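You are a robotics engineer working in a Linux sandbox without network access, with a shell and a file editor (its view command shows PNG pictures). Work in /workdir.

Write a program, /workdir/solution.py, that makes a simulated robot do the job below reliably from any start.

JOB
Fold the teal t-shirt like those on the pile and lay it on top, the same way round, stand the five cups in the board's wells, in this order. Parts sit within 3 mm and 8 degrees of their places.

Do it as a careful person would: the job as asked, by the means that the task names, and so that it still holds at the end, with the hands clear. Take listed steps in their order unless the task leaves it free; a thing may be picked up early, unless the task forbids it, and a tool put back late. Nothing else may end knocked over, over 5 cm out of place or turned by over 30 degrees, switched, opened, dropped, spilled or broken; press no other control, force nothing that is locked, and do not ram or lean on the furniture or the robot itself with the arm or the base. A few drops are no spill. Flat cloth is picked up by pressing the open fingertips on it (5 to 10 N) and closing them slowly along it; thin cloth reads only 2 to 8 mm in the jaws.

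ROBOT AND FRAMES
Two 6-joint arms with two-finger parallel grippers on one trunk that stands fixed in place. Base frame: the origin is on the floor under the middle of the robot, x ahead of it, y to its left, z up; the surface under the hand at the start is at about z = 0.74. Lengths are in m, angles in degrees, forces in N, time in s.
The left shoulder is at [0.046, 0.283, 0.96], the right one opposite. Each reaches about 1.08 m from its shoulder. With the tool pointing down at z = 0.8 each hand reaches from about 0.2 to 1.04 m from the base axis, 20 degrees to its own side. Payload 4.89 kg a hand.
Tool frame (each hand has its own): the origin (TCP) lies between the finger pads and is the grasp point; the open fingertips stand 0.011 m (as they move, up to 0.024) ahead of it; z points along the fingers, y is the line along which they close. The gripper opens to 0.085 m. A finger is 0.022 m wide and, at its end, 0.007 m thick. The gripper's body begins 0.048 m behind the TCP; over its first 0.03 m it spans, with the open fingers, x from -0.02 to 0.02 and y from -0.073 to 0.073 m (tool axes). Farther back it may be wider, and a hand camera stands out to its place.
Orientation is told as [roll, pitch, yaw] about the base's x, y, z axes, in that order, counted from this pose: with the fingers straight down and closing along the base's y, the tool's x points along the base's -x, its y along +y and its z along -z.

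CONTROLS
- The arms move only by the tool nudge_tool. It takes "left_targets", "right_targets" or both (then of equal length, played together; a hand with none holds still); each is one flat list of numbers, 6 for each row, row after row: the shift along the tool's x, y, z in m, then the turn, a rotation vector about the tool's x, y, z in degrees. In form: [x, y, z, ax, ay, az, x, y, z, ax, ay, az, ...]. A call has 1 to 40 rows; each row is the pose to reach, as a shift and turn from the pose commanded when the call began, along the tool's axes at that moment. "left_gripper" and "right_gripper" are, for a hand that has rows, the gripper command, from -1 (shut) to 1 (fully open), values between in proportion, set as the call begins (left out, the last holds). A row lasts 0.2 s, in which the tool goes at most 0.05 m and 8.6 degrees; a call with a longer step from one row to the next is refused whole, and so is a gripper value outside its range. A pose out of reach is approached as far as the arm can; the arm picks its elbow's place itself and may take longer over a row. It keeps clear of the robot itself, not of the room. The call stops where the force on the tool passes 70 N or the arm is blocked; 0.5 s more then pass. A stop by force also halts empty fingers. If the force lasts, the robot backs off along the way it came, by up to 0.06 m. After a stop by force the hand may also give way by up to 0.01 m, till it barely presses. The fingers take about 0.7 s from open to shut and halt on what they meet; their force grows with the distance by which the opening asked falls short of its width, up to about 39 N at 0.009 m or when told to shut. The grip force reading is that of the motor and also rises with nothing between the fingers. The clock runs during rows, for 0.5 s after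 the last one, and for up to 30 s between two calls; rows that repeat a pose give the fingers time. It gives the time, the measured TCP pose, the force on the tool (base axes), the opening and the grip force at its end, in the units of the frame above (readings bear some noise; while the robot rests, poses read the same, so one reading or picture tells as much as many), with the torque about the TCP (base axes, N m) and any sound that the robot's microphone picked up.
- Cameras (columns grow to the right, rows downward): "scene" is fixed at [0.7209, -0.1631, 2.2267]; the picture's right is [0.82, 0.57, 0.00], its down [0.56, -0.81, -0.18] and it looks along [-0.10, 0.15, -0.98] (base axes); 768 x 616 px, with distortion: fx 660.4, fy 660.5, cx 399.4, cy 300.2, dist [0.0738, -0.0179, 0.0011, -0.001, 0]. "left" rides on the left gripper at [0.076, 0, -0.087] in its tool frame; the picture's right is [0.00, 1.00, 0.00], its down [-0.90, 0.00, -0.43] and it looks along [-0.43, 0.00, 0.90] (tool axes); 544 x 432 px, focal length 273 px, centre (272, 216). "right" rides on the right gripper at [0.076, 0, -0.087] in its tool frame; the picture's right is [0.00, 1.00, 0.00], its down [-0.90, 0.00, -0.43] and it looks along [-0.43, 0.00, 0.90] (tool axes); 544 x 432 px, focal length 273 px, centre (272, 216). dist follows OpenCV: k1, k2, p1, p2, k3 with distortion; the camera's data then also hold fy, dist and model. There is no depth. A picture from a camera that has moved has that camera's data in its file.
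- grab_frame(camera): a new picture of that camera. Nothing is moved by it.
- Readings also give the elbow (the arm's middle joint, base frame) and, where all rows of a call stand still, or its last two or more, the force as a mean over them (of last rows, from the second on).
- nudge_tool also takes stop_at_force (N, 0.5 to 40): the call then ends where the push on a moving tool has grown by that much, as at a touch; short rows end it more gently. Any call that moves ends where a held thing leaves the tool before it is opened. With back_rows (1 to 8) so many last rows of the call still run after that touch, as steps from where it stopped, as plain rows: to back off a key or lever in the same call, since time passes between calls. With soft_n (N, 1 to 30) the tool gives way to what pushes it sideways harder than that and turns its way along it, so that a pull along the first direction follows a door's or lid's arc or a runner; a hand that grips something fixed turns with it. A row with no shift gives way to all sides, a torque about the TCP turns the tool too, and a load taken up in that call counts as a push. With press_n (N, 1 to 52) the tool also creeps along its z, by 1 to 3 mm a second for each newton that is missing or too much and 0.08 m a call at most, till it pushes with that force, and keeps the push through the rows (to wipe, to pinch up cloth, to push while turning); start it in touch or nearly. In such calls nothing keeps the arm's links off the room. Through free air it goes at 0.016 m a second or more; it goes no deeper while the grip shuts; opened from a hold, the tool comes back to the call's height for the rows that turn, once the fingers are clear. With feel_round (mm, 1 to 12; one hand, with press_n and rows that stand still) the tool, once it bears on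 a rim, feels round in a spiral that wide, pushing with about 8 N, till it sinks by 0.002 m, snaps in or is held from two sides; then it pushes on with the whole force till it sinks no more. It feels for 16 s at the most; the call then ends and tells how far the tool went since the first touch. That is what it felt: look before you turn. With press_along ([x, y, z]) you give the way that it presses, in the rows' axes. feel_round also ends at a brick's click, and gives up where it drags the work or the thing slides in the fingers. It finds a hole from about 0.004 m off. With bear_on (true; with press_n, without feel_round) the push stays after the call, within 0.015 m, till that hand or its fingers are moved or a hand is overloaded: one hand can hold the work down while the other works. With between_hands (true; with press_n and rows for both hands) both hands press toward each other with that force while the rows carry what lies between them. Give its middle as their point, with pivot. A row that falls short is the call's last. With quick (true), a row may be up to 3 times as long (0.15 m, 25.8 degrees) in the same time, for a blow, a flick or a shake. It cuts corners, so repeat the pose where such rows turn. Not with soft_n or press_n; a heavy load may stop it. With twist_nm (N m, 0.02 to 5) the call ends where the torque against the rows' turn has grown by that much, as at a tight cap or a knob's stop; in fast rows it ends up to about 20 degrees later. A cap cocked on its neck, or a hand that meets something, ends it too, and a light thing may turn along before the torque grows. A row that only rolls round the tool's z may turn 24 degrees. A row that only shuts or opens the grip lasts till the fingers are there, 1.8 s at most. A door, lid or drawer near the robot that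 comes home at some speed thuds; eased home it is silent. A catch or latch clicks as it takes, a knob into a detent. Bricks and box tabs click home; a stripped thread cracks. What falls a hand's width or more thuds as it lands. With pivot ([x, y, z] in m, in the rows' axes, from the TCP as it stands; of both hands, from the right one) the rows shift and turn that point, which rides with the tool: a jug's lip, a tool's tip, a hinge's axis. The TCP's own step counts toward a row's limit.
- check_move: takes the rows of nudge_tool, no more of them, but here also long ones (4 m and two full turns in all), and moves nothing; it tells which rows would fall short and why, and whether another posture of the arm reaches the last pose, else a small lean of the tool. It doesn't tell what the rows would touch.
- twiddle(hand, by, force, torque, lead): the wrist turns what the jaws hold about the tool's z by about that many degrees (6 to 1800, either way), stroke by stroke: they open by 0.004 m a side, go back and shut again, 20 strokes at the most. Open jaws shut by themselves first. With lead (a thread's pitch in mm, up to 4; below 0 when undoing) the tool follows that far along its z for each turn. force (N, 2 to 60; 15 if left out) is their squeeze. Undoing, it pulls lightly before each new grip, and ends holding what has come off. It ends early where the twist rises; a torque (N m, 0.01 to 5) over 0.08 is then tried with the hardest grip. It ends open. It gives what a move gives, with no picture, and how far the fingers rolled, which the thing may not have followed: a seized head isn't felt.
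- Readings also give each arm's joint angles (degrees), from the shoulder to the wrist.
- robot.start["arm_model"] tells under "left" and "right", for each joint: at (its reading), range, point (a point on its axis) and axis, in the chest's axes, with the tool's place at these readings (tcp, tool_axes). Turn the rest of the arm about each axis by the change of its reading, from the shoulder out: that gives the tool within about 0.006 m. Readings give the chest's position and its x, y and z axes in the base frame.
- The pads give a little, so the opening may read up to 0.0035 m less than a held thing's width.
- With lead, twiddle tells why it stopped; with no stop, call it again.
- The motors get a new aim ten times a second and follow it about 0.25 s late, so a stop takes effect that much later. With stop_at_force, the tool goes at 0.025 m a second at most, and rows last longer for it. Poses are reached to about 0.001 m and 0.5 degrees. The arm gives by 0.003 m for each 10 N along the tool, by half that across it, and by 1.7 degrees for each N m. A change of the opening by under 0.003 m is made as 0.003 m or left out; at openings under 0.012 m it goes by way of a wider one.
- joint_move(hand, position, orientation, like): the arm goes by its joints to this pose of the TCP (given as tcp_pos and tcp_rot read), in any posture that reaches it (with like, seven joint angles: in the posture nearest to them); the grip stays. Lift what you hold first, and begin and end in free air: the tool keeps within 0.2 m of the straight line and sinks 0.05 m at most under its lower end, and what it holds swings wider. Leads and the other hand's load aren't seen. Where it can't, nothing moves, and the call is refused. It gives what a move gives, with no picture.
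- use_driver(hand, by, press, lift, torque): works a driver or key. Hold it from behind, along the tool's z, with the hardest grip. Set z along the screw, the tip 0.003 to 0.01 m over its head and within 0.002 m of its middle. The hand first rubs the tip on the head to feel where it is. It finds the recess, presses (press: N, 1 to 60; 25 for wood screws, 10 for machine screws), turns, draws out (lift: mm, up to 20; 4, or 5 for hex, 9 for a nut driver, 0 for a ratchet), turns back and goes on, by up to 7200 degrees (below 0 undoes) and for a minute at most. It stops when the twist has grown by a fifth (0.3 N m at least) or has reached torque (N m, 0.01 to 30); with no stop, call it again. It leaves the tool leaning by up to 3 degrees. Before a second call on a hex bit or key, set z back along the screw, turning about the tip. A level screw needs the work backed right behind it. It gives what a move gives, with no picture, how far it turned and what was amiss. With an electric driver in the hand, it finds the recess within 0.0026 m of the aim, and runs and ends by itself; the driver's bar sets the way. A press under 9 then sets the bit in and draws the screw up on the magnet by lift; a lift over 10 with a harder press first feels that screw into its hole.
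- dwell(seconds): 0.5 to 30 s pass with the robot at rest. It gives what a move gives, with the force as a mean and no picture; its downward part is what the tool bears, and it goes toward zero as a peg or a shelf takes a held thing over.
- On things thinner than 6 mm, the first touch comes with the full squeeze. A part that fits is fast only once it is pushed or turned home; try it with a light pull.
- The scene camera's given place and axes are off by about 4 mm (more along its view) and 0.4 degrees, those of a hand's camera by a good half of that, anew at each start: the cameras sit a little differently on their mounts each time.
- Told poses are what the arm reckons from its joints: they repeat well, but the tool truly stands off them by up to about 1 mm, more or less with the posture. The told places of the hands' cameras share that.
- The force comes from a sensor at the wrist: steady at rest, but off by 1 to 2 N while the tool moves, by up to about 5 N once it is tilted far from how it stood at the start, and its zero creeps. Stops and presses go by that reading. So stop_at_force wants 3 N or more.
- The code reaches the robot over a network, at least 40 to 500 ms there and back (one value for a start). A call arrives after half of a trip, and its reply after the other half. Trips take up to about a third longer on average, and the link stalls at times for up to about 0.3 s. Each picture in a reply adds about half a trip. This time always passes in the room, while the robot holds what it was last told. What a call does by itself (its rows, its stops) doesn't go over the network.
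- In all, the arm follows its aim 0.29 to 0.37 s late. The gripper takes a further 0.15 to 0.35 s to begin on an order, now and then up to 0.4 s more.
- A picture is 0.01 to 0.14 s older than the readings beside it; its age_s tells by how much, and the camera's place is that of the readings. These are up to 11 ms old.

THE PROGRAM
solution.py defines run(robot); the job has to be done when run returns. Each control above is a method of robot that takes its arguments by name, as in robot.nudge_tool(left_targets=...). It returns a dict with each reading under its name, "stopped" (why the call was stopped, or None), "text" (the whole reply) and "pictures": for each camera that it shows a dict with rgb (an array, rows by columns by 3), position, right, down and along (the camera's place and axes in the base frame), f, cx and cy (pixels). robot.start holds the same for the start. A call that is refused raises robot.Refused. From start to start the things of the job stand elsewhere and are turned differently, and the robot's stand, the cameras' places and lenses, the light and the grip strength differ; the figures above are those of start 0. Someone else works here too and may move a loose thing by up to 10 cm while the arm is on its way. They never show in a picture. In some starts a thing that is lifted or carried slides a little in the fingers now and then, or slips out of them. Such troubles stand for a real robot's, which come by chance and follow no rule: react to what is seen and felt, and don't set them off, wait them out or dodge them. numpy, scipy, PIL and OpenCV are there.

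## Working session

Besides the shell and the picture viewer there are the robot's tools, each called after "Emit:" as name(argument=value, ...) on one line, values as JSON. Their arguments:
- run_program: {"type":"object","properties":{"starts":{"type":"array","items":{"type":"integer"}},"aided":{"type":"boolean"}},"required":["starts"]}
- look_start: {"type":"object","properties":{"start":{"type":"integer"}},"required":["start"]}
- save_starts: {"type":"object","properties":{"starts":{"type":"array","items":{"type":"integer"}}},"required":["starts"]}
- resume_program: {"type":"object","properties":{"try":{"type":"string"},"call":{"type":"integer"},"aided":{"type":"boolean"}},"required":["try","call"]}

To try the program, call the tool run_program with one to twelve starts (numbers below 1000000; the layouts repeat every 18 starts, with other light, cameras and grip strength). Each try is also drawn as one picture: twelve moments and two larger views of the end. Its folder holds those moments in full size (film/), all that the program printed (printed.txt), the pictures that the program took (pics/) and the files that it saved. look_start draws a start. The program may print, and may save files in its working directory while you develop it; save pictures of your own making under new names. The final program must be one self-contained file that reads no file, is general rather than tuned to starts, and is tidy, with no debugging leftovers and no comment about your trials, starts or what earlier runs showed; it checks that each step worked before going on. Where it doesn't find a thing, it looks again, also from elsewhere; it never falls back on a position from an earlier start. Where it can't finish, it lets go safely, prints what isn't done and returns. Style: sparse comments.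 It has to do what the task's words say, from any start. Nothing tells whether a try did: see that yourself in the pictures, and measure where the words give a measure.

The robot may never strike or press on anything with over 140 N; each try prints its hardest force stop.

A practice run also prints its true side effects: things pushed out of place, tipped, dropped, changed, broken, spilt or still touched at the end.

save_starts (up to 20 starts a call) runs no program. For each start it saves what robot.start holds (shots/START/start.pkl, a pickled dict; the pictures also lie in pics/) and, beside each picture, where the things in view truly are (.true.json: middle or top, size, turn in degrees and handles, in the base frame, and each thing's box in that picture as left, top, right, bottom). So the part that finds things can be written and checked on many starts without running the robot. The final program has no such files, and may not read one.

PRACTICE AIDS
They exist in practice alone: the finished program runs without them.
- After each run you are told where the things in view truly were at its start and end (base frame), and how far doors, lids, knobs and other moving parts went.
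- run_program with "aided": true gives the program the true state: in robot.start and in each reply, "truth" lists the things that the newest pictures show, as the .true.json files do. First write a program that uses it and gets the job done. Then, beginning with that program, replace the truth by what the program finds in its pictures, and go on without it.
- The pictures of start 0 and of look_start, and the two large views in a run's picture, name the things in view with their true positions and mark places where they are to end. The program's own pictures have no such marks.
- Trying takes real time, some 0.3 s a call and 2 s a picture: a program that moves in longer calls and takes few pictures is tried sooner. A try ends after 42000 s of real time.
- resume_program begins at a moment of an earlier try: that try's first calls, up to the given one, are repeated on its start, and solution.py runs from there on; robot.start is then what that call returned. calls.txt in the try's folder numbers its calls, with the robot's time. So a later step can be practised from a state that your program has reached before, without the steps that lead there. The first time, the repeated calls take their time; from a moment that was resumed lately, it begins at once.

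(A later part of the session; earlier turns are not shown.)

```bash
cd /workdir && ls && wc -l src/*.py && cat src/e_cups.py
```

```text
__pycache__
arms.py
dev
ed.py
keep
lay.py
mk.sh
mkfinal.sh
mks.sh
mont.py
off.py
pics
rep.py
rep2.py
runs
shots
solution.py
src
start0
t1.py
t10.py
t11.py
t12.py
t13.py
t14.py
t15.py
t16.py
t17.py
t18.py
t19.py
t2.py
t20.py
t21.py
t22.py
t23.py
t24.py
t25.py
t26.py
t3.py
t4.py
t5.py
t6.py
t7.py
t8.py
t9.py
top.py
tv.py
v
   84 src/a_geom.py
  282 src/b_view.py
  161 src/c_rig.py
  135 src/d_scene.py
  264 src/e_cups.py
  349 src/f_cloth.py
   20 src/g_main.py
 1295 total


# Cups. Each is (x, y, heading, whether it lies).

CUP_OPEN, CUP_SQUEEZE = 0.048, 0.02
GRIP_HEIGHT, LOW, HOVER, SUNK, BESIDE = 0.0045, 0.032, 0.085, 0.0035, 0.068
WELL_TRIES = 0.0013 * np.array([(0, 0), (1, 0), (-1, 0), (0, 1), (0, -1), (2, 0), (-2, 0)])


def cup_pose(spot, yaw, z=TABLE, lean=0.0):
    """The pose of a hand on the plinth of a cup that stands at this spot and height."""
    return at_tip(np.array([*spot[:2], z + GRIP_HEIGHT]), tool(yaw, lean))


def well_lean(well):
    return next((lean for lean in (0, 12) if reaches("left", [cup_pose(well, well[2], TABLE + HOVER, lean)])), 24)


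class Cups:
    def __init__(self, rig, scene):
        self.rig, self.scene = rig, scene
        self.grasps, self.failed, self.missing = {}, [], 5

    def cloth_gap(self, cup, yaw):
        """How far the open fingers around a cup stay from the shirt."""
        return outside((*cup[:2], yaw), (0.011, CUP_OPEN / 2 + 0.007), self.scene.cloth).min(initial=1)

    def grip_yaw(self, side, cup, lean=0.0):
        """The room that the best way to take a plinth leaves, and that way."""
        ways, others = [(-1, 0)], self.scene.obstacles(cup)
        for yaw in wrap(cup[2] + np.arange(0, 360, 180 if cup[3] else 90)):
            poses = [cup_pose(cup, yaw, TABLE + up, lean) for up in (0, LOW, HOVER)]
            if abs(yaw) <= 135 and reaches(side, poses):
                failed = sum(apart(cup, spot) < 0.02 and abs(wrap(yaw - way)) < 30 for spot, way in self.failed)
                gap = min(0.012, room(poses, CUP_OPEN, others), 2 * self.cloth_gap(cup, yaw) - 0.006)
                ways.append((gap - 2e-5 * abs(yaw) - 0.005 * failed, yaw))
        return max(ways)

    def holds(self, side):
        return self.rig.width(side) > CUP_SQUEEZE + 0.0015

    def check_hold(self, side):
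        if abs(self.rig.width(side) - self.grasps[side]) > 0.0006:
            raise Trouble("a cup slipped in the fingers")

    def lower(self, side, pose, step=0.0012):
        """Sink toward the pose until something is met; tells whether it was."""
        before = self.rig.force(side)[2]
        stopped = self.rig.go({side: pose}, step=step, stop_at_force=4)
        return bool(stopped) or self.rig.force(side)[2] - before > 3.5

    def let_go(self, side):
        self.grasps.pop(side, None)
        self.rig.grip([side], max(CUP_OPEN, self.rig.width(side) + 0.018))
        self.rig.shift([side], HOVER * UP)

    def take(self, side, pose):
        rig = self.rig
        rig.go({side: moved(pose, 0.064 * UP)}, hold=1)
        if self.lower(side, pose, 0.005):
            raise Trouble("the fingers met something on the way to a cup")
        rig.grip([side], CUP_SQUEEZE)
        self.grasps[side] = rig.width(side)
        if not self.holds(side) or rig.shift([side], LOW * UP, step=0.016):
            raise Trouble("the fingers did not keep a cup")

    def pick(self, side, cup, lean=0.0):
        """Aim at a cup from just above it and lift it; gives it as it was found."""
        rig, scene = self.rig, self.scene
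        yaw = self.grip_yaw(side, cup, lean)[1]
        self.failed.append((cup, yaw))
        for _ in range(4):
            if rig.travel(PARKED | {side: cup_pose(cup, yaw, TABLE + HOVER, lean)}, CUP_OPEN):
                break
            seen = find_cups(rig.look(side), lambda spot: apart(spot, cup) < 0.035 + 0.05 * cup[3], 0.35)
            found = min((other for other, _ in seen), key=lambda other: apart(other, cup), default=None)
            if found is None or found[3] != cup[3] or apart(found, cup) > 0.025:
                note("unseen", np.round(cup, 3), None if found is None else np.round(found, 3))
                break
            scene.forget(cup)
            turn = wrap(found[2] - yaw, 180 if cup[3] else 90)
            if apart(found, cup) < 0.006 and abs(turn) < 15:
                over_cloth = self.cloth_gap(found, yaw + turn) < 0.003
                self.take(side, cup_pose(found, yaw + turn, TABLE + 0.005 * over_cloth, lean))
                self.failed.pop()
                return found
            cup, yaw = found, self.grip_yaw(side, found, lean)[1]
            scene.cups.append(cup)
        raise Trouble("a cup is no longer where it was")

    def carry(self, side, goal):
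        """Take the held cup to a pose, low over the table where a way is clear."""
        rig, others = self.rig, self.scene.obstacles()
        start = rig.aim[side]
        wanted = min(0.012, room([start, goal], 0.03, others) - 0.001)
        detours = [moved(blend(start, goal, t), off * heading(bearing(goal[0] - start[0]) + 90))
                   for off in (0.05, -0.05, 0.1, -0.1, 0.16, -0.16) for t in (0.5, 0.85, 0.15, 1, 0)]
        for way in [[start, goal]] + [[start, via, goal] for via in detours if self.scene.on_table(via[0])]:
            poses = [blend(a, b, t) for a, b in zip(way, way[1:]) for t in np.linspace(0, 1, 30)]
            if room(poses, 0.03, others) > wanted and reaches(side, poses[::5]):
                stopped = rig.follow({side: way[1:]}, step=0.025, hold=1)
                break
        else:
            note("high carry")
            stopped = rig.travel({side: goal}, gently=True)
        if stopped:
            raise Trouble("a cup was lost on its way")

    def set_down(self, side, spot, turn=0.0):
        """Put the held cup on the table, however far it hangs out of the fingers."""
        R = spin(z=turn) @ self.rig.aim[side][1]
        low, near, down = (at_tip(np.array([*spot[:2], TABLE + GRIP_HEIGHT + up]), R) for up in (LOW, 0.012, -0.004))
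        self.carry(side, low)
        if not self.lower(side, near, 0.003):
            self.lower(side, down)
        self.let_go(side)

    def move(self, side, cup, spot):
        cup = self.pick(side, cup)
        self.set_down(side, spot)
        self.scene.cups.append(np.array([*spot, *cup[2:]]))
        return self.scene.cups[-1]

    def stand_up(self, side, cup):
        """Bring a fallen cup to the middle, take it aslant and turn it upright."""
        rig, scene = self.rig, self.scene

        def roomy(spot):
            poses = [cup_pose(spot, yaw, TABLE, 45) for yaw in (90, -90)]
            return reaches(side, poses) and room(poses, CUP_OPEN, scene.obstacles(cup)) > 0.015

        spot = scene.free_spot(scene.middle, cup, roomy)
        cup = self.pick(side, cup)
        yaw = tilt_and_yaw(rig.aim[side][1])[2]
        across = np.copysign(90, yaw)
        self.set_down(side, spot, across - yaw)
        axis = heading(cup[2] + across - yaw)
        lean = -45 * np.sign(axis @ heading(across))
        tip = np.array([*spot, TABLE + 0.003])
        self.take(side, at_tip(tip + 0.0023 * axis, tool(across, lean)))
        rig.go({side: at_tip(tip + LOW * UP, tool(across, -lean))})
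        self.set_down(side, spot)
        scene.cups.append(np.array([*spot, across, 0]))

    def beside_board(self, pose):
        board = self.scene.board
        if board is None or outside(board, BOARD_HALF, pose[0]) > 0.03:
            return pose
        across = np.copysign(BESIDE, local(board, self.scene.middle)[1]) - local(board, pose[0])[1]
        return moved(pose, across * heading(board[2] + 90))

    def put_down(self):
        """Free the hands of any cup."""
        rig = self.rig
        for side in list(self.grasps):
            if self.holds(side):
                clear = raised(side, rig.aim[side], TABLE + TIP + GRIP_HEIGHT + LOW + 0.005)
                rig.follow({side: [clear, self.beside_board(clear)]}, step=0.015)
                with contextlib.suppress(Trouble):
                    spot = self.scene.free_spot(rig.aim[side][0], None, lambda s: reaches(side, [cup_pose(s, 0, CRUISE)]))
                    self.set_down(side, spot)
            if side in self.grasps:
                self.let_go(side)

    def recover(self):
        self.put_down()
        self.scene.find_cups(self.missing)
        note("cups", np.round(self.scene.cups, 2).tolist())

    def clear_away(self, in_the_way):
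        """Move aside the cups that would be hit."""
        def free(spot):
            there = [part - cup[:2] + spot for part in footprint(cup)]
            return not any(in_the_way(part, 0.02) for part in there) and reaches("right", [cup_pose(spot, 0, CRUISE)])

        for _ in range(12):
            blocking = [cup for cup in self.scene.cups if any(in_the_way(part, 0.0) for part in footprint(cup))]
            if not blocking:
                return
            cup = max(blocking, key=lambda c: self.grip_yaw("right", c))
            try:
                self.move("right", cup, self.scene.free_spot(cup, cup, free))
            except Trouble as trouble:
                note(trouble, self.rig.width("right"), self.rig.last["stopped"])
                self.recover()
        raise Trouble("a cup stays in the way")

    def seat(self, cup, empty):
        """Sight the farthest empty well, then fetch the cup and stand it there."""
        rig, scene, i = self.rig, self.scene, max(empty)
        well = well_at(scene.board, i)
        lean = well_lean(well)

        def over(z, off=(0, 0)):
            return cup_pose(place(well, off), well[2], z, lean)

        rig.travel(PARKED | {"left": over(TABLE + HOVER)}, CUP_OPEN)
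        sighted = rig.look("left")
        board, score = fit_wells(sighted, scene.board, [j for j in empty if i - j < 3])
        if score < 0.2 or apart(well_at(board, i), well) > 0.008:
            raise Trouble("the board is no longer where it was")
        well[:2] = well_at(board, i)[:2]
        if felt_shows(sighted, well) < 0.7:
            raise Trouble("a well is not empty")
        self.pick("left", cup, lean)
        self.carry("left", self.beside_board(over(TABLE + LOW)))
        self.check_hold("left")
        rig.go({"left": over(TABLE + LOW, (0, 0.007))}, step=0.025, hold=1)
        self.check_hold("left")
        gone = change(sighted, rig.look("left", holding=True), "wood", place(well, (0, 0), WELL_FLOOR))
        # The cup may hang lower than it was gripped, so the rim's height is felt.
        if gone > 0.1 or not self.lower("left", over(WELL_RIM - SUNK, (0, 0.007))):
            note("gone", gone)
            raise Trouble("the board is no longer where it was")
        rim = WELL_RIM + rig.pose("left")[0][2] - over(WELL_RIM)[0][2]
        for off in WELL_TRIES:
            lifted = moved(rig.aim["left"], (over(rim + 0.003)[0][2] - rig.aim["left"][0][2]) * UP)
            rig.follow({"left": [lifted, over(rim + 0.003, off)]}, hold=2)
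            self.check_hold("left")
            missed = self.lower("left", over(rim - SUNK, off))
            if missed: note("tap", i, missed, round(gone, 2), round(float(rig.force("left")[2]), 1), round(1000 * (rim - WELL_RIM), 1))
            if not missed:
                return self.let_go("left")
        raise Trouble("a cup would not sink into its well")

    def take_back(self, i):
        """Take a cup that sits badly off its well and stand it on the table."""
        well = well_at(self.scene.board, i)
        pose = cup_pose(well, well[2], WELL_RIM - 0.003, well_lean(well))
        self.rig.travel(PARKED | {"left": moved(pose, HOVER * UP)}, OPEN)
        self.take("left", pose)
        self.recover()

    def fill_one(self, empty):
        scene = self.scene
        if not scene.cups:
            raise Trouble("no loose cup is in sight")
        rooms = {(side, k): self.grip_yaw(side, cup)[0] + 0.002 * cup[1] + (side == "left") * (0.004 - (cup[1] < -0.25))
                 for side in SIDES for k, cup in enumerate(scene.cups)}
        side, k = max(rooms, key=rooms.get)
        cup = scene.cups[k]
        if cup[3]:
            return self.stand_up(side, cup)
        if side == "right" or self.grip_yaw("left", cup, well_lean(well_at(scene.board, max(empty))))[0] < 0.002:
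            cup = self.move(side, cup, scene.free_spot(scene.middle, cup, lambda spot: all(
                reaches(hand, [cup_pose(spot, 0, CRUISE)]) for hand in SIDES)))
        self.seat(cup, empty)

    def fill_wells(self):
        for _ in range(20):
            try:
                empty, amiss = self.scene.read_board()
                self.missing = len(empty)
                if amiss:
                    note("amiss", amiss)
                    self.take_back(amiss[0])
                elif empty:
                    self.fill_one(empty)
                else:
                    return
            except Trouble as trouble:
                note(trouble, self.rig.width("left"), self.rig.width("right"), self.rig.last["stopped"])
                self.recover()
        raise Trouble("not every well holds a cup")
```

```bash
cd /workdir; cat mkfinal.sh mks.sh
```

```text
#!/bin/bash
cd /workdir; cat src/[a-g]_*.py | grep -v -E '^\s*(if .*: )?note\(' > solution.py
python3 -m py_compile solution.py && ! grep -n -E 'note\(|top_z|truth' solution.py && wc -l solution.py && awk 'length>125{print "long",NR,length}' solution.py
#!/bin/bash
cd /workdir; cat src/[a-f]_*.py "$@" > solution.py; python3 -m py_compile solution.py && echo built
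```

```bash
cd /workdir && cat src/a_geom.py src/b_view.py
```

```text
"""Folds the t-shirt, lays it on the pile, then stands the five cups in the board's wells."""
import contextlib
import itertools

import cv2
import numpy as np
from scipy.ndimage import map_coordinates
from scipy.optimize import minimize
from scipy.spatial.transform import Rotation

TABLE = 0.74
UP = np.array([0.0, 0.0, 1.0])
DOWN = np.diag([-1.0, 1.0, -1.0])
SIDES = {"left": 1, "right": -1}


def mirrored(half):
    return np.array(half + [(u, -v) for u, v in half[::-1] if v], float)


# Flat things are (x, y, heading); their own coordinates are u along the heading and v to its left.
SHIRT = mirrored([(0, 0), (-0.004, 0.03), (-0.018, 0.053), (0.023, 0.142), (0.092, 0.26), (0.184, 0.203),
                  (0.166, 0.1665), (0.434, 0.1665)])
FOLDED = mirrored([(0.093, 0), (0.096, 0.028), (0.106, 0.048), (0.085, 0.09), (-0.106, 0.083), (-0.113, 0.05)])
PILE_HALF, PILE_TOP = (0.115, 0.095), 0.782
CUP_HALF, PLINTH, CUP_TALL = 0.015, 0.017, 0.062
PLINTH_POINTS = np.array(list(itertools.product((-0.0147, 0.0147), (-0.0147, 0.0147), (0, PLINTH))))
BOWL_POINTS = np.array([(r * np.cos(a), r * np.sin(a), z) for a in np.radians(range(0, 360, 24))
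                        for z, r in ((0.033, 0.005), (0.04, 0.0105), (0.049, 0.0135), (0.063, 0.015))])
BOARD_HALF, WELL_PITCH = (0.138, 0.027), 0.052
WELL_HALF, FELT_HALF, WELL_FLOOR, WELL_RIM = 0.0162, 0.0151, 0.754, 0.76


class Trouble(Exception):
    pass


def spin(x=0.0, y=0.0, z=0.0):
    return Rotation.from_rotvec([x, y, z], degrees=True).as_matrix()


def turn_of(R):
    return Rotation.from_matrix(R).as_rotvec(degrees=True)


def unit(v):
    return np.asarray(v, float) / np.linalg.norm(v)


def heading(deg):
    return np.array([np.cos(np.radians(deg)), np.sin(np.radians(deg)), 0.0])


def bearing(v):
    return np.degrees(np.arctan2(v[1], v[0]))


def wrap(deg, period=360):
    return (deg + period / 2) % period - period / 2


def apart(a, b):
    return float(np.hypot(a[0] - b[0], a[1] - b[1]))


def place(thing, uv, z=TABLE):
    """From a thing's own coordinates to the base frame."""
    uv = np.asarray(uv, float)
    return (np.array([thing[0], thing[1], z]) + uv[..., :1] * heading(thing[2])
            + uv[..., 1:2] * heading(thing[2] + 90))


def local(thing, pts):
    d = np.asarray(pts, float)[..., :2] - np.asarray(thing[:2])
    return np.stack([d @ heading(thing[2])[:2], d @ heading(thing[2] + 90)[:2]], -1)


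def box(a, b):
    return np.array([(a, b), (-a, b), (-a, -b), (a, -b)])


def outside(thing, half, pts):
    """How far points lie outside a thing's rectangle."""
    return np.linalg.norm(np.maximum(np.abs(local(thing, pts)) - half, 0), axis=-1)


# Seeing

class View:
    """A hand camera's picture as colour layers that can be sampled at places in the room."""

    def __init__(self, picture, hand, shift, opening):
        self.hand = hand
        self.camera = dict(picture, position=np.asarray(picture["position"]) + hand[1] @ shift)
        r, g, b = np.log(cv2.GaussianBlur(picture["rgb"].astype(np.float32), (0, 0), 0.7) + 8).transpose(2, 0, 1)
        rows, cols = np.indices(r.shape)
        x, y = np.abs(cols - picture["cx"]) / picture["f"], (rows - picture["cy"]) / picture["f"]
        free = (y < 0.015 + 1.1 * opening) | (y < 0.6) & (x < 3.7 * opening - 0.015) | (y < 0.42) & (x > 0.45 + 0.8 * y)
        teal = np.clip(((g + b) / 2 - r) / 0.4, 0, 1)
        lit = free & (np.maximum(r, g) <= max(np.log(235), np.percentile(r[free], 30)))
        plain = lit & (teal <= np.percentile(teal[lit], 10) + 0.15)
        table = plain & (b >= np.percentile(b[plain], 60))
        red, yellow = (tint - np.median(tint[table]) for tint in (r - g, g - b))
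        layers = {"teal": teal, "gold": np.clip((red + yellow) / 0.6, 0, 1), "yellow": np.clip(2 * yellow - 0.4, 0, 1),
                  "red": red, "felt": red - np.maximum(yellow, 0), "wood": np.clip(red / 0.3, 0, 1), "dark": -g}
        self.layers = {name: np.where(free, layer, np.nan) for name, layer in layers.items()} | {"pad": -g}

    def pixels(self, pts, shift=0.0):
        cam = self.camera
        d = np.asarray(pts, float) - cam["position"] - shift
        depth = np.maximum(d @ cam["along"], 1e-3)[..., None]
        return cam["f"] * np.stack([d @ cam["right"], d @ cam["down"]], -1) / depth + (cam["cx"] - 0.5, cam["cy"] - 0.5)

    def sample(self, layer, px):
        return map_coordinates(self.layers[layer], [px[..., 1], px[..., 0]], order=1, cval=np.nan)

    def at(self, layer, pts):
        return self.sample(layer, self.pixels(pts))

    def hide(self, layer, pts):
        cv2.fillConvexPoly(self.layers[layer], np.round(hull(self.pixels(pts))).astype(np.int32), np.nan)

    def steps(self, layer, edge, gap):
        """The layer's drop from inside to outside along an edge, and each sample's weight."""
        px, normal, weight = edge
        drop = self.sample(layer, px - gap * normal) - self.sample(layer, px + gap * normal)
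        return np.nan_to_num(drop), weight * np.isfinite(drop)

    def contrast(self, layer, edge, gap, cap=np.inf):
        drop, weight = self.steps(layer, edge, gap)
        return np.clip(drop, -cap, cap) @ weight / max(weight.sum(), 0.5 * edge[2].sum())


def hull(px):
    return cv2.convexHull(px.reshape(-1, 2).astype(np.float32))[:, 0].astype(float)


def border(polygon, count=8, sides=slice(None)):
    """Sample points, outward normals and weights along the sides of a polygon."""
    step = np.roll(polygon, -1, 0) - polygon
    sense = np.sign(np.sum(polygon[:, 0] * step[:, 1] - polygon[:, 1] * step[:, 0]))
    polygon, step = polygon[sides], step[sides]
    length = np.linalg.norm(step, axis=1) + 1e-9
    px = polygon[:, None] + step[:, None] * ((np.arange(count) + 0.5) / count)[:, None]
    normal = sense * step[:, ::-1] * [1, -1] / length[:, None]
    return px.reshape(-1, 2), normal.repeat(count, 0), length.repeat(count)


def joined(edges):
    return tuple(np.concatenate(part) for part in zip(*edges))


def fit(score, guess, scale, gaps):
    """Maximise score(parameters, gap) from coarse gaps to fine."""
    x, scale = np.array(guess, float), np.array(scale, float)
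    for gap in gaps:
        simplex = np.vstack([np.zeros(len(x)), np.eye(len(x))]) * gap
        best = minimize(lambda d: -score(x + d * scale, gap), simplex[0], method="Nelder-Mead",
                        options=dict(initial_simplex=simplex, xatol=0.03 * gap, fatol=1e-3, maxfev=150))
        x = x + best.x * scale
    return x, -best.fun


def mount_shift(views, width):
    """The camera's offset on its mount, from where the finger pads show."""
    pad = np.array([(0.011, 0.001, -0.035), (0.011, 0.001, 0), (0.011, 0, 0), (-0.011, 0, 0),
                    (-0.011, 0, -0.023)]) + [0, width / 2, 0.0098]

    def score(shift, gap):
        total = 0
        for view in views:
            tcp, R = view.hand
            edges = [border(view.pixels(tcp + pad * [1, m, 1] @ R.T, R @ shift), 10, [0, 2, 3]) for m in (1, -1)]
            total += view.contrast("pad", joined(edges), gap, 0.6)
        return total / len(views)

    grid = itertools.product(*[np.arange(-0.008, 0.009, 0.004)] * 3)
    return fit(score, max(map(np.array, grid), key=lambda s: score(s, 6)), [0.0005] * 3, (5, 2.5, 1))


CELL = 0.005
GRID = np.stack(np.meshgrid(np.arange(0.25, 1.35, CELL), np.arange(-0.9, 0.9, CELL), 0.0, indexing="ij"), -1)[:, :, 0]


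def evidence(views, layer, z, grid=GRID):
    """A layer seen from above: 1 for it, -1 against it, 0 where nothing is seen."""
    maps = np.array([view.at(layer, grid + z * UP) for view in views])
    seen = np.isfinite(maps).sum(0)
    return np.where(seen > 0, 2 * np.nansum(maps, 0) / np.maximum(seen, 1) - 1, 0).astype(np.float32)


def painted(polygon, origin, shape):
    corners = np.round((polygon[:, 1::-1] - origin[1::-1]) / CELL).astype(np.int32)
    return cv2.fillPoly(np.zeros(shape, np.uint8), [corners], 1)


def search(signs, outline, angles=range(-180, 180, 6), trusted=box(1, 1)):
    """Where the trusted part of an outline best matches a map of evidence."""
    half = int(np.linalg.norm(outline, axis=1).max() / CELL) + 5
    found = []
    for angle in angles:
        inner, used = (painted(place((0, 0, angle), shape), np.full(2, -half * CELL), (2 * half + 1,) * 2)
                       for shape in (outline, trusted))
        kernel = (2.0 * inner - cv2.dilate(inner, np.ones((7, 7), np.uint8))) * used
        match = cv2.filter2D(signs, -1, kernel / np.abs(kernel).sum(), borderType=cv2.BORDER_CONSTANT)
        i = np.unravel_index(match.argmax(), match.shape)
        found.append((match[i], (*GRID[i][:2], angle)))
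    return max(found)[1]


def fit_outline(views, layer, outline, guess, z, sides=slice(None)):
    """Fit a flat thing's outline; a side that faces the camera shows down to the table."""
    middles, normals, _ = border(place(guess, outline)[:, :2], 1)
    drops = [(np.sum((v.camera["position"][:2] - middles) * normals, 1) > 0) * (z - TABLE) for v in views]

    def score(pose, gap):
        total = seen = whole = 0
        for view, drop in zip(views, drops):
            top, foot = (border(view.pixels(place(pose, outline, h)), 10, sides) for h in (z, (z + 3 * TABLE) / 4))
            px = np.where(drop[sides].repeat(10)[:, None] > 0, foot[0], top[0])
            step, weight = view.steps(layer, (px, *top[1:]), gap)
            total, seen, whole = total + step @ weight, seen + weight.sum(), whole + top[2].sum()
        return total / max(seen, 0.7 * whole / len(views))
    return fit(score, guess, (0.002, 0.002, 0.4), (10, 5, 2.5, 1.5))


def fit_pile(views, guess, top, ways=(0, 180)):
    return max((fit_outline(views, "teal", FOLDED, np.add(guess, (0, 0, way)), top - 0.004) for way in ways),
               key=lambda found: found[1])


def patch(spot, half, cell=0.002):
    span = np.arange(-half, half, cell)
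    return np.stack(np.meshgrid(spot[0] + span, spot[1] + span, 0.0, indexing="ij"), -1)[:, :, 0]


def cloth_points(view, spot, z):
    """Points that cover the piece of cloth nearest to the spot, and its outline."""
    grid = patch(spot, 0.4)
    mask = (evidence([view], "teal", z, grid) > 0.05).astype(np.uint8)
    mask = cv2.morphologyEx(mask, cv2.MORPH_OPEN, np.ones((3, 3), np.uint8))
    pieces = [c for c in cv2.findContours(mask, cv2.RETR_EXTERNAL, cv2.CHAIN_APPROX_NONE)[0] if cv2.contourArea(c) > 3000]
    if not pieces:
        raise Trouble("the shirt is not in sight")
    piece = max(pieces, key=lambda c: cv2.pointPolygonTest(c, (len(grid) / 2, len(grid) / 2), True))
    return grid[cv2.drawContours(np.zeros_like(mask), [piece], 0, 1, -1) > 0], grid[piece[::8, 0, 1], piece[::8, 0, 0]]


def squared(points, guess):
    """A frame on the middle of a folded garment's near edge, and the garment's length and width."""
    turn = cv2.minAreaRect(local(guess, points).astype(np.float32))[2]
    guess = np.add(guess, (0, 0, wrap(turn, 90)))
    uv = local(guess, points)
    us = uv[:, 0].min() + np.ptp(uv[:, 0]) * np.array([0.1, 0.14, 0.18, 0.22, 0.26, 0.84, 0.87, 0.9])
    spans = np.array([np.percentile(uv[np.abs(uv[:, 0] - u) < 0.004, 1], [0, 100]) for u in us])
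    slope, offset = np.polyfit(us, spans.mean(1), 1)
    frame = (*place(guess, (0, offset))[:2], guess[2] + bearing((1, slope)))
    uv = local(frame, points)
    near, far = np.percentile(uv[np.abs(np.abs(uv[:, 1]) - 0.055) < 0.015, 0], [0.5, 99.5])
    return np.array([*place(frame, (near, 0))[:2], frame[2]]), far - near, np.ptp(uv[:, 1])


def change(before, after, layer, spot):
    """The share of the table around a spot that has gained or lost a colour between two views."""
    old, new = (evidence([view], layer, spot[2], patch(spot, 0.06)) for view in (before, after))
    return np.sum(old * new < -0.3) / max(np.sum(old * new != 0), 1000)


def cup_edges(view, cup, lying=False, z=TABLE):
    """The borders of a cup's bowl and of what shows of its plinth. A lying cup's bowl points along its heading."""
    R = spin(z=cup[2]) @ spin(y=90 * lying)
    foot = np.array([*cup[:2], z + CUP_HALF * lying]) - PLINTH / 2 * lying * R[:, 2]
    bowl, plinth = (hull(view.pixels(foot + part @ R.T)) for part in (BOWL_POINTS, PLINTH_POINTS))
    px, normal, weight = border(plinth, 8)
    middles, out, _ = border(bowl, 1)
    clear = (px @ out.T - np.sum(middles * out, 1)).max(1)
    return border(bowl, 2), (px, normal, weight * np.clip(clear / 2, 0, 1) + 1e-6)


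def fit_cup(view, bowl, lying=False):
    """Fit a cup whose bowl shows where that of a cup standing at this place would."""
    def parts(cup, gap):
        edges = cup_edges(view, cup, lying)
        return view.contrast("gold", edges[0], gap), view.contrast("dark", edges[1], gap, 0.6) / 0.6

    ray = (*bowl[:2], TABLE + 0.054) - view.camera["position"]
    pixel = np.linalg.norm(ray) / view.camera["f"]
    scale = (pixel, pixel, (1500 if lying else 3500) * pixel)
    if lying:
        low = bowl[:2] - ray[:2] / ray[2] * (0.054 - CUP_HALF)
        seeds = [(*(low - 0.043 * heading(a)[:2]), a) for a in range(0, 360, 10)]
    else:
        rough = fit(lambda cup, gap: parts(cup, gap)[0], (*bowl[:2], 0), scale, (4, 2))[0]
        seeds = [(*rough[:2], a) for a in range(0, 90, 10)]
    seed = max(seeds, key=lambda cup: sum(parts(cup, 2 + lying)))
    cup = fit(lambda c, gap: sum(parts(c, gap)), seed, scale, (4, 2, 1.2)[not lying:])[0]
    return np.append(cup, lying), np.sqrt(np.prod(np.maximum(parts(cup, max(2, 0.0025 / pixel)), 0)))


def distinct(fits):
    kept = []
    for found in sorted(fits, key=lambda f: -f[1]):
        if all(apart(found[0], other[0]) > 0.028 for other in kept):
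            kept.append(found)
    return kept


def find_bowls(view):
    def ring(size):
        samples = np.array([view.at("gold", GRID + size * heading(a) + (TABLE + 0.054) * UP) for a in range(0, 360, 30)])
        return np.nan_to_num(samples, nan=0.4).mean(0, dtype=np.float32)
    match = ring(0.009) - ring(0.024)
    peaks = np.argwhere((match > 0.4) & (match == cv2.dilate(match, np.ones((5, 5), np.uint8))))
    return [GRID[tuple(i)] for i in sorted(peaks, key=lambda i: -match[tuple(i)])[:14]]


def find_cups(view, wanted=lambda spot: True, least=0.5):
    """(cup, score) for each cup in sight."""
    found = []
    for bowl in filter(wanted, find_bowls(view)):
        fits = [fit_cup(view, bowl)]
        if fits[0][1] < 0.75:
            fits.append(fit_cup(view, bowl, True))
        found.append(max(fits, key=lambda f: f[1]))
    return distinct([f for f in found if f[1] > least])


def well_at(board, i):
    return np.array([*place(board, ((i - 2) * WELL_PITCH, 0))[:2], board[2]])


def well_edge(view, well):
    """The part of a well's red floor that shows past its rim."""
    floor, rim = (hull(view.pixels(place(well, box(half, half), z))).astype(np.float32)
                  for half, z in ((FELT_HALF, WELL_FLOOR), (WELL_HALF, WELL_RIM)))
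    area, shown = cv2.intersectConvexConvex(floor, rim)
    return border(shown[:, 0].astype(float) if area > 1 else floor.astype(float), 6)


def fit_wells(view, guess, wells):
    def score(board, gap):
        return view.contrast("red", joined([well_edge(view, well_at(board, i)) for i in wells]), gap, 0.5)
    pixel = np.linalg.norm(view.camera["position"] - (*guess[:2], TABLE)) / view.camera["f"]
    return fit(score, guess, (pixel, pixel, 500 * pixel), (5, 2.5, 1.2))


def felt_shows(view, well):
    """The share of a well's floor that shows red."""
    spots = np.array(list(itertools.product((-0.007, 0, 0.007), repeat=2)))
    return np.mean(np.nan_to_num(view.at("felt", place(well, spots, WELL_FLOOR))) > 0.25)


def bowl_shows(view, well):
    """How well a bowl shows just where that of a cup standing in the well would."""
    return view.contrast("yellow", cup_edges(view, well, z=WELL_FLOOR)[0], 3)


def find_board(views, known=()):
    outline = box(*BOARD_HALF)
    board, score = fit_outline(views, "wood", outline, search(evidence(views, "wood", 0.75), outline), 0.753)
    board[2] = wrap(board[2], 180)
    slid = [np.array([*place(board, (u, 0))[:2], board[2]]) for u in np.arange(-0.02, 0.021, 0.002)] + list(known)
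    wells = [[well_at(b, i) for i in range(5)] for b in slid]
    marks = [sum(max(v.contrast("red", well_edge(v, w), 3, 0.5), bowl_shows(v, w)) for w in row for v in views)
             for row in wells]
    return slid[np.argmax(marks)], score
```

```bash
cd /workdir && cat src/c_rig.py src/d_scene.py
```

```text
# Moving. A pose is (TCP position, tool axes).

SHOULDER = {"left": np.array([0.06, 0.42, 0.96]), "right": np.array([0.06, -0.42, 0.96])}
PARKED = {side: (np.array([0.48, 0.52 * m, 1.0]), DOWN) for side, m in SIDES.items()}
LENS = np.array([0.076, 0.0, -0.087])
TIP, OPEN, CRUISE, FULL_STRETCH = 0.024, 0.085, 0.89, 0.8


def tool(yaw=0.0, lean=0.0):
    """Fingers down, leant so that they point along the yaw."""
    return spin(z=yaw) @ spin(y=-lean) @ DOWN


def at_tip(tip, R):
    """The pose that has the lowest corner of the shut fingertips at the height of tip."""
    return tip - TIP * R[:, 2] + 0.011 * abs(R[2, 0]) * UP, R


def moved(pose, by):
    return pose[0] + by, pose[1]


def tilt_and_yaw(R):
    axis = np.cross(-UP, R[:, 2])
    sine = np.linalg.norm(axis)
    tilt = axis / max(sine, 1e-9) * np.degrees(np.arctan2(sine, -R[2, 2]))
    return np.array([tilt[0], tilt[1], bearing((spin(*tilt).T @ R @ DOWN)[:, 0])])


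def blend(a, b, t):
    x, y, yaw = (1 - t) * tilt_and_yaw(a[1]) + t * tilt_and_yaw(b[1])
    return a[0] + t * (b[0] - a[0]), spin(x, y) @ tool(yaw)


def stretch(side, pose):
    """The distance from shoulder to wrist that the pose needs."""
    p, R = pose
    wrist = p - 0.242 * R[:, 2] - SHOULDER[side]
    out = heading(bearing(wrist) + SIDES[side] * np.degrees(np.arcsin(min(1, 0.134 / np.hypot(*wrist[:2])))))
    wrist = wrist - 0.1 * unit(np.cross(R[:, 2], np.cross(UP, out)))
    return np.hypot(wrist @ out, wrist[2])


def reaches(side, poses):
    return all(stretch(side, pose) <= FULL_STRETCH for pose in poses)


def raised(side, pose, z=CRUISE):
    pose = moved(pose, max(0, z - pose[0][2]) * UP)
    while stretch(side, pose) > FULL_STRETCH + 0.005:
        pose = moved(pose, 0.005 * heading(bearing(SHOULDER[side] - pose[0])))
    return pose


def lookout(side, spot, distance, yaw=0.0):
    """The steepest reachable pose that shows the spot clear of the fingers."""
    for tilt in range(0, 60, 3):
        R = tool(yaw, tilt - 11)
        pose = np.array([*spot[:2], TABLE]) - distance * tool(yaw, tilt)[:, 2] - R @ LENS, R
        if stretch(side, pose) < FULL_STRETCH - 0.02:
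            break
    return raised(side, pose)


def room(poses, width, cups):
    """The least gap between standing cups and the hand, taken as a set of balls."""
    finger = [(width / 2 + 0.002, 0.014, 0.01), (width / 2 + 0.004, -0.005, 0.012),
              (width / 2 + 0.014, -0.03, 0.016), (0.048 + 0.1 * width, -0.062, 0.018)]
    balls = np.array([(0, m * y, z, r) for y, z, r in finger for m in (1, -1)]
                     + [(0, 0, -0.08, 0.036), (0, 0, -0.13, 0.045), (0.076, 0, -0.097, 0.032),
                        (0, 0, -0.19, 0.05), (0, 0, -0.245, 0.062)])
    centres = np.array([p + balls[:, :3] @ R.T for p, R in poses])
    beside = np.maximum(np.linalg.norm(centres[..., None, :2] - cups, axis=-1).min(-1) - 0.017, 0)
    above = np.maximum(centres[..., 2] - TABLE - CUP_TALL, 0)
    return (np.hypot(beside, above) - balls[:, 3]).min()


class Rig:
    def __init__(self, robot):
        self.robot, self.last = robot, robot.start
        self.aim = {side: self.pose(side) for side in SIDES}
        self.mount = {side: np.zeros(3) for side in SIDES}

    def pose(self, side):
        R = Rotation.from_euler("xyz", self.last[side + "_tcp_rot"], degrees=True).as_matrix()
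        return np.array(self.last[side + "_tcp_pos"], float), R @ DOWN

    def width(self, side):
        return self.last[side + "_gripper_width"]

    def force(self, side):
        return np.array(self.last[side + "_ft_force"], float)

    def look(self, side, holding=False):
        return self.view(side, self.robot.grab_frame(camera=side), holding)

    def view(self, side, reply, holding=False):
        return View(reply["pictures"][side], self.pose(side), self.mount[side], 0 if holding else self.width(side))

    def send(self, rows, grip, settled, options):
        args = dict(options)
        for side, poses in rows.items():
            p0, R0 = self.aim[side]
            args[side + "_targets"] = [float(x) for p, R in poses for x in (*(R0.T @ (p - p0)), *turn_of(R0.T @ R))]
            if grip is not None:
                args[side + "_gripper"] = float(np.clip(2 * grip / OPEN - 1, -1, 1))
        self.last = self.robot.nudge_tool(**args)
        for side, poses in rows.items():
            astray = np.linalg.norm(self.pose(side)[0] - poses[-1][0]) > 0.008
            unsure = settled or astray or self.last["stopped"] or "press_n" in options
            self.aim[side] = self.pose(side) if unsure else poses[-1]
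        return self.last["stopped"]

    def follow(self, paths, grip=None, step=0.045, turn=8.0, hold=0, **options):
        """Run the hands through equally long lists of poses; tells why they stopped early, if they did."""
        rows, now = {side: [] for side in paths}, {side: self.aim[side] for side in paths}
        for goals in zip(*paths.values()):
            count = 1
            for side, goal in zip(paths, goals):
                x, y, yaw = tilt_and_yaw(goal[1]) - tilt_and_yaw(now[side][1])
                count = max(count, np.linalg.norm(goal[0] - now[side][0]) / step, (np.hypot(x, y) + abs(yaw)) / turn)
            for side, goal in zip(paths, goals):
                rows[side] += [blend(now[side], goal, t) for t in np.linspace(0, 1, int(np.ceil(count)) + 1)[1:]]
                now[side] = goal
        rows = {side: poses + poses[-1:] * hold for side, poses in rows.items()}
        total = max(map(len, rows.values()))
        for i in range(0, total, 40):
            part = {side: poses[i:i + 40] for side, poses in rows.items()}
            stopped = self.send(part, grip if i == 0 else None, hold and i + 40 >= total, options)
            if stopped:
                return stopped
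        return None

    def go(self, goals, **options):
        return self.follow({side: [pose] for side, pose in goals.items()}, **options)

    def shift(self, sides, by, **options):
        return self.go({side: moved(self.aim[side], by) for side in sides}, **options)

    def grip(self, sides, width):
        self.shift(sides, np.zeros(3), grip=width, hold=1)

    def travel(self, goals, grip=None, gently=False):
        """Go up, across and down, clear of all that stands on the table."""
        if any(self.aim[side][0][2] < CRUISE - 0.01 for side in goals):
            self.go({side: raised(side, self.aim[side]) for side in goals})
        over = {side: raised(side, pose) for side, pose in goals.items()}
        pace = {} if gently else dict(step=0.11, turn=22.0, quick=True)
        stopped = self.go(over, grip=grip, hold=1, **pace)
        if not stopped and any(np.linalg.norm(over[side][0] - goals[side][0]) > 0.001 for side in goals):
            stopped = self.go(goals, hold=1)
        return stopped

    def park(self, *sides):
        self.travel({side: PARKED[side] for side in sides}, OPEN)

    def look_at(self, side, spot, distance, yaw=0.0):
        self.travel(PARKED | {side: lookout(side, spot, distance, yaw)}, OPEN)
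        return self.look(side)


# The table as it is known

LOOKOUTS = [{"left": ((0.72, 0.42), 0.45, 0), "right": ((0.6, -0.36), 0.48, 0)},
            {"left": ((0.76, 0.1), 0.55, -25), "right": ((0.84, -0.3), 0.42, 0)},
            {"left": ((0.58, 0.4), 0.55, 10), "right": ((0.6, -0.1), 0.45, 25)},
            {"left": ((0.9, 0.4), 0.5, 0), "right": ((0.7, -0.5), 0.45, -20)}]


def posts(thing, half):
    """A rectangular thing as a fence of cup-sized posts."""
    return list(border(place(thing, box(half[0] - 0.017, half[1] - 0.017))[:, :2], 10)[0])


def footprint(cup):
    return [cup[:2]] + [place(cup, (0.04, 0))[:2]] * int(cup[3])


class Scene:
    def __init__(self, rig):
        self.rig = rig
        self.shirt = self.pile = self.board = self.table = self.middle = None
        self.cups, self.seated, self.cloth = [], [], np.zeros((0, 3))

    def tour(self):
        """Yield the views that have been gathered, after each pair of lookouts."""
        views = []
        for stop in LOOKOUTS:
            self.rig.travel({side: lookout(side, *stop[side]) for side in SIDES}, OPEN)
            views += [self.rig.look(side) for side in SIDES]
            if len(views) > 2:
                yield views

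    def calibrate(self):
        rig = self.rig
        first = {side: rig.view(side, rig.robot.start) for side in SIDES}
        rig.travel({side: lookout(side, *LOOKOUTS[0][side]) for side in SIDES}, OPEN)
        for side in SIDES:
            shift, score = mount_shift([first[side], rig.look(side)], rig.width(side))
            if score > 0.3:
                rig.mount[side] = shift

    def survey(self):
        self.calibrate()
        for views in self.tour():
            cloth = evidence(views, "teal", TABLE)
            self.shirt, shirt_score = fit_outline(views, "teal", SHIRT, search(cloth, SHIRT), TABLE + 0.002)
            cloth = evidence(views, "teal", PILE_TOP)
            cloth[painted(place(self.shirt, SHIRT), GRID[0, 0], cloth.shape) > 0] = -1
            self.pile, pile_score = fit_pile(views[1::2], search(cloth, FOLDED), PILE_TOP)
            self.board, board_score = find_board(views[::2])
            self.cups = self.loose_cups(views[1::2])[:5]
            if min(shirt_score, pile_score, board_score) > 0.3 and len(self.cups) == 5:
                break
        if min(shirt_score, pile_score) < 0.25:
            raise Trouble("the flat shirt or its pile is not in sight")
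        if board_score < 0.3:
            self.board = None
        top = cv2.morphologyEx((evidence(views, "wood", TABLE) < -0.2).astype(np.uint8), cv2.MORPH_CLOSE, np.ones((25, 25)))
        inner = cv2.erode(top, np.ones((21, 21)), borderValue=0) * (GRID[..., 0] > self.shirt[0] - 0.02)
        self.table = GRID[::3, ::3, :2][inner[::3, ::3] > 0]
        self.middle = np.array([self.shirt[0] + 0.05, -0.04])

    def find_pile(self, top=PILE_TOP):
        """Look at the pile from above, and again if it has moved."""
        for distance in (0.4, 0.4, 0.5):
            view = self.rig.look_at("right", self.pile, distance, self.pile[2])
            cloth = evidence([view], "teal", top)
            cloth[outside(self.pile, PILE_HALF, GRID) > 0.11] = 0
            guess = search(cloth, FOLDED, self.pile[2] + np.arange(-40, 41, 5))
            pile, score = fit_pile([view], guess, top, (0, 180) if top == PILE_TOP else (0,))
            if score > 0.3:
                near, self.pile = apart(pile, self.pile) < 0.04, np.array([*pile[:2], wrap(pile[2])])
                if near:
                    return view
        raise Trouble("the pile is not in sight")

    def read_board(self):
        """Look at the board; gives the empty wells, and those where two looks agree that a cup sits badly."""
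        doubted = []
        for turn in (0, 25, -25, 0, 25, -25):
            if self.board is None:
                self.board = next((board for board, score in map(find_board, self.tour()) if score > 0.3), None)
            if self.board is None:
                break
            view = self.rig.look_at("left", self.board, 0.3, wrap(self.board[2] + 90, 180) + turn)
            known, (board, score) = self.board, find_board([view], [self.board])
            board[2] = known[2] + wrap(board[2] - known[2], 180)
            self.board = board if score > 0.3 else None
            if score > 0.3 and apart(board, known) < 0.03:
                empty = [i for i in range(5)
                         if felt_shows(view, well_at(board, i)) > 0.7 and bowl_shows(view, well_at(board, i)) < 0.15]
                if len(empty) > 1:
                    self.board = fit_wells(view, board, empty)[0]
                wells = {i: well_at(self.board, i) for i in range(5) if i not in empty}
                self.seated = [well[:2] for well in wells.values()]
                self.cups = [cup for cup in self.cups if outside(self.board, BOARD_HALF, cup) > 0.005]
                amiss = [i for i, well in wells.items() if bowl_shows(view, well) < 0.12]
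                if amiss or not empty: note("board", empty, [round(float(bowl_shows(view, well)), 2) for well in wells.values()])
                if set(amiss) <= set(doubted):
                    return empty, amiss
                doubted = amiss
        raise Trouble("the board is not in sight")

    def loose_cups(self, views):
        fits = distinct([found for view in views for found in find_cups(view)])
        return [cup for cup, _ in fits if outside(self.pile, PILE_HALF, cup) > 0.005
                and (self.board is None or outside(self.board, BOARD_HALF, cup) > 0.005)]

    def find_cups(self, count):
        for views in self.tour():
            self.cups = self.loose_cups(views)
            if len(self.cups) >= count:
                break

    def forget(self, cup):
        self.cups = [other for other in self.cups if apart(other, cup) > 0.02]

    def obstacles(self, but=None):
        """Where things stand up from the table, as cup-sized posts."""
        cups = [part for cup in self.cups if but is None or apart(cup, but) > 0.02 for part in footprint(cup)]
        board = [] if self.board is None else posts(self.board, BOARD_HALF)
        return np.array(cups + self.seated + board + posts(self.pile, PILE_HALF))

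    def on_table(self, spot):
        return np.linalg.norm(self.table - spot[:2], axis=1).min() < 0.02

    def free_spot(self, wish, cup, allowed):
        """The nearest place to the wish that leaves room for a hand around a cup."""
        others = np.vstack([self.obstacles(cup), self.cloth[::40, :2]])
        for spot in self.table[np.argsort(np.linalg.norm(self.table - wish[:2], axis=1))]:
            if np.linalg.norm(others - spot, axis=1).min() > 0.075 and outside(self.pile, PILE_HALF, spot) and allowed(spot):
                return spot
        raise Trouble("there is no free place for a cup")
```

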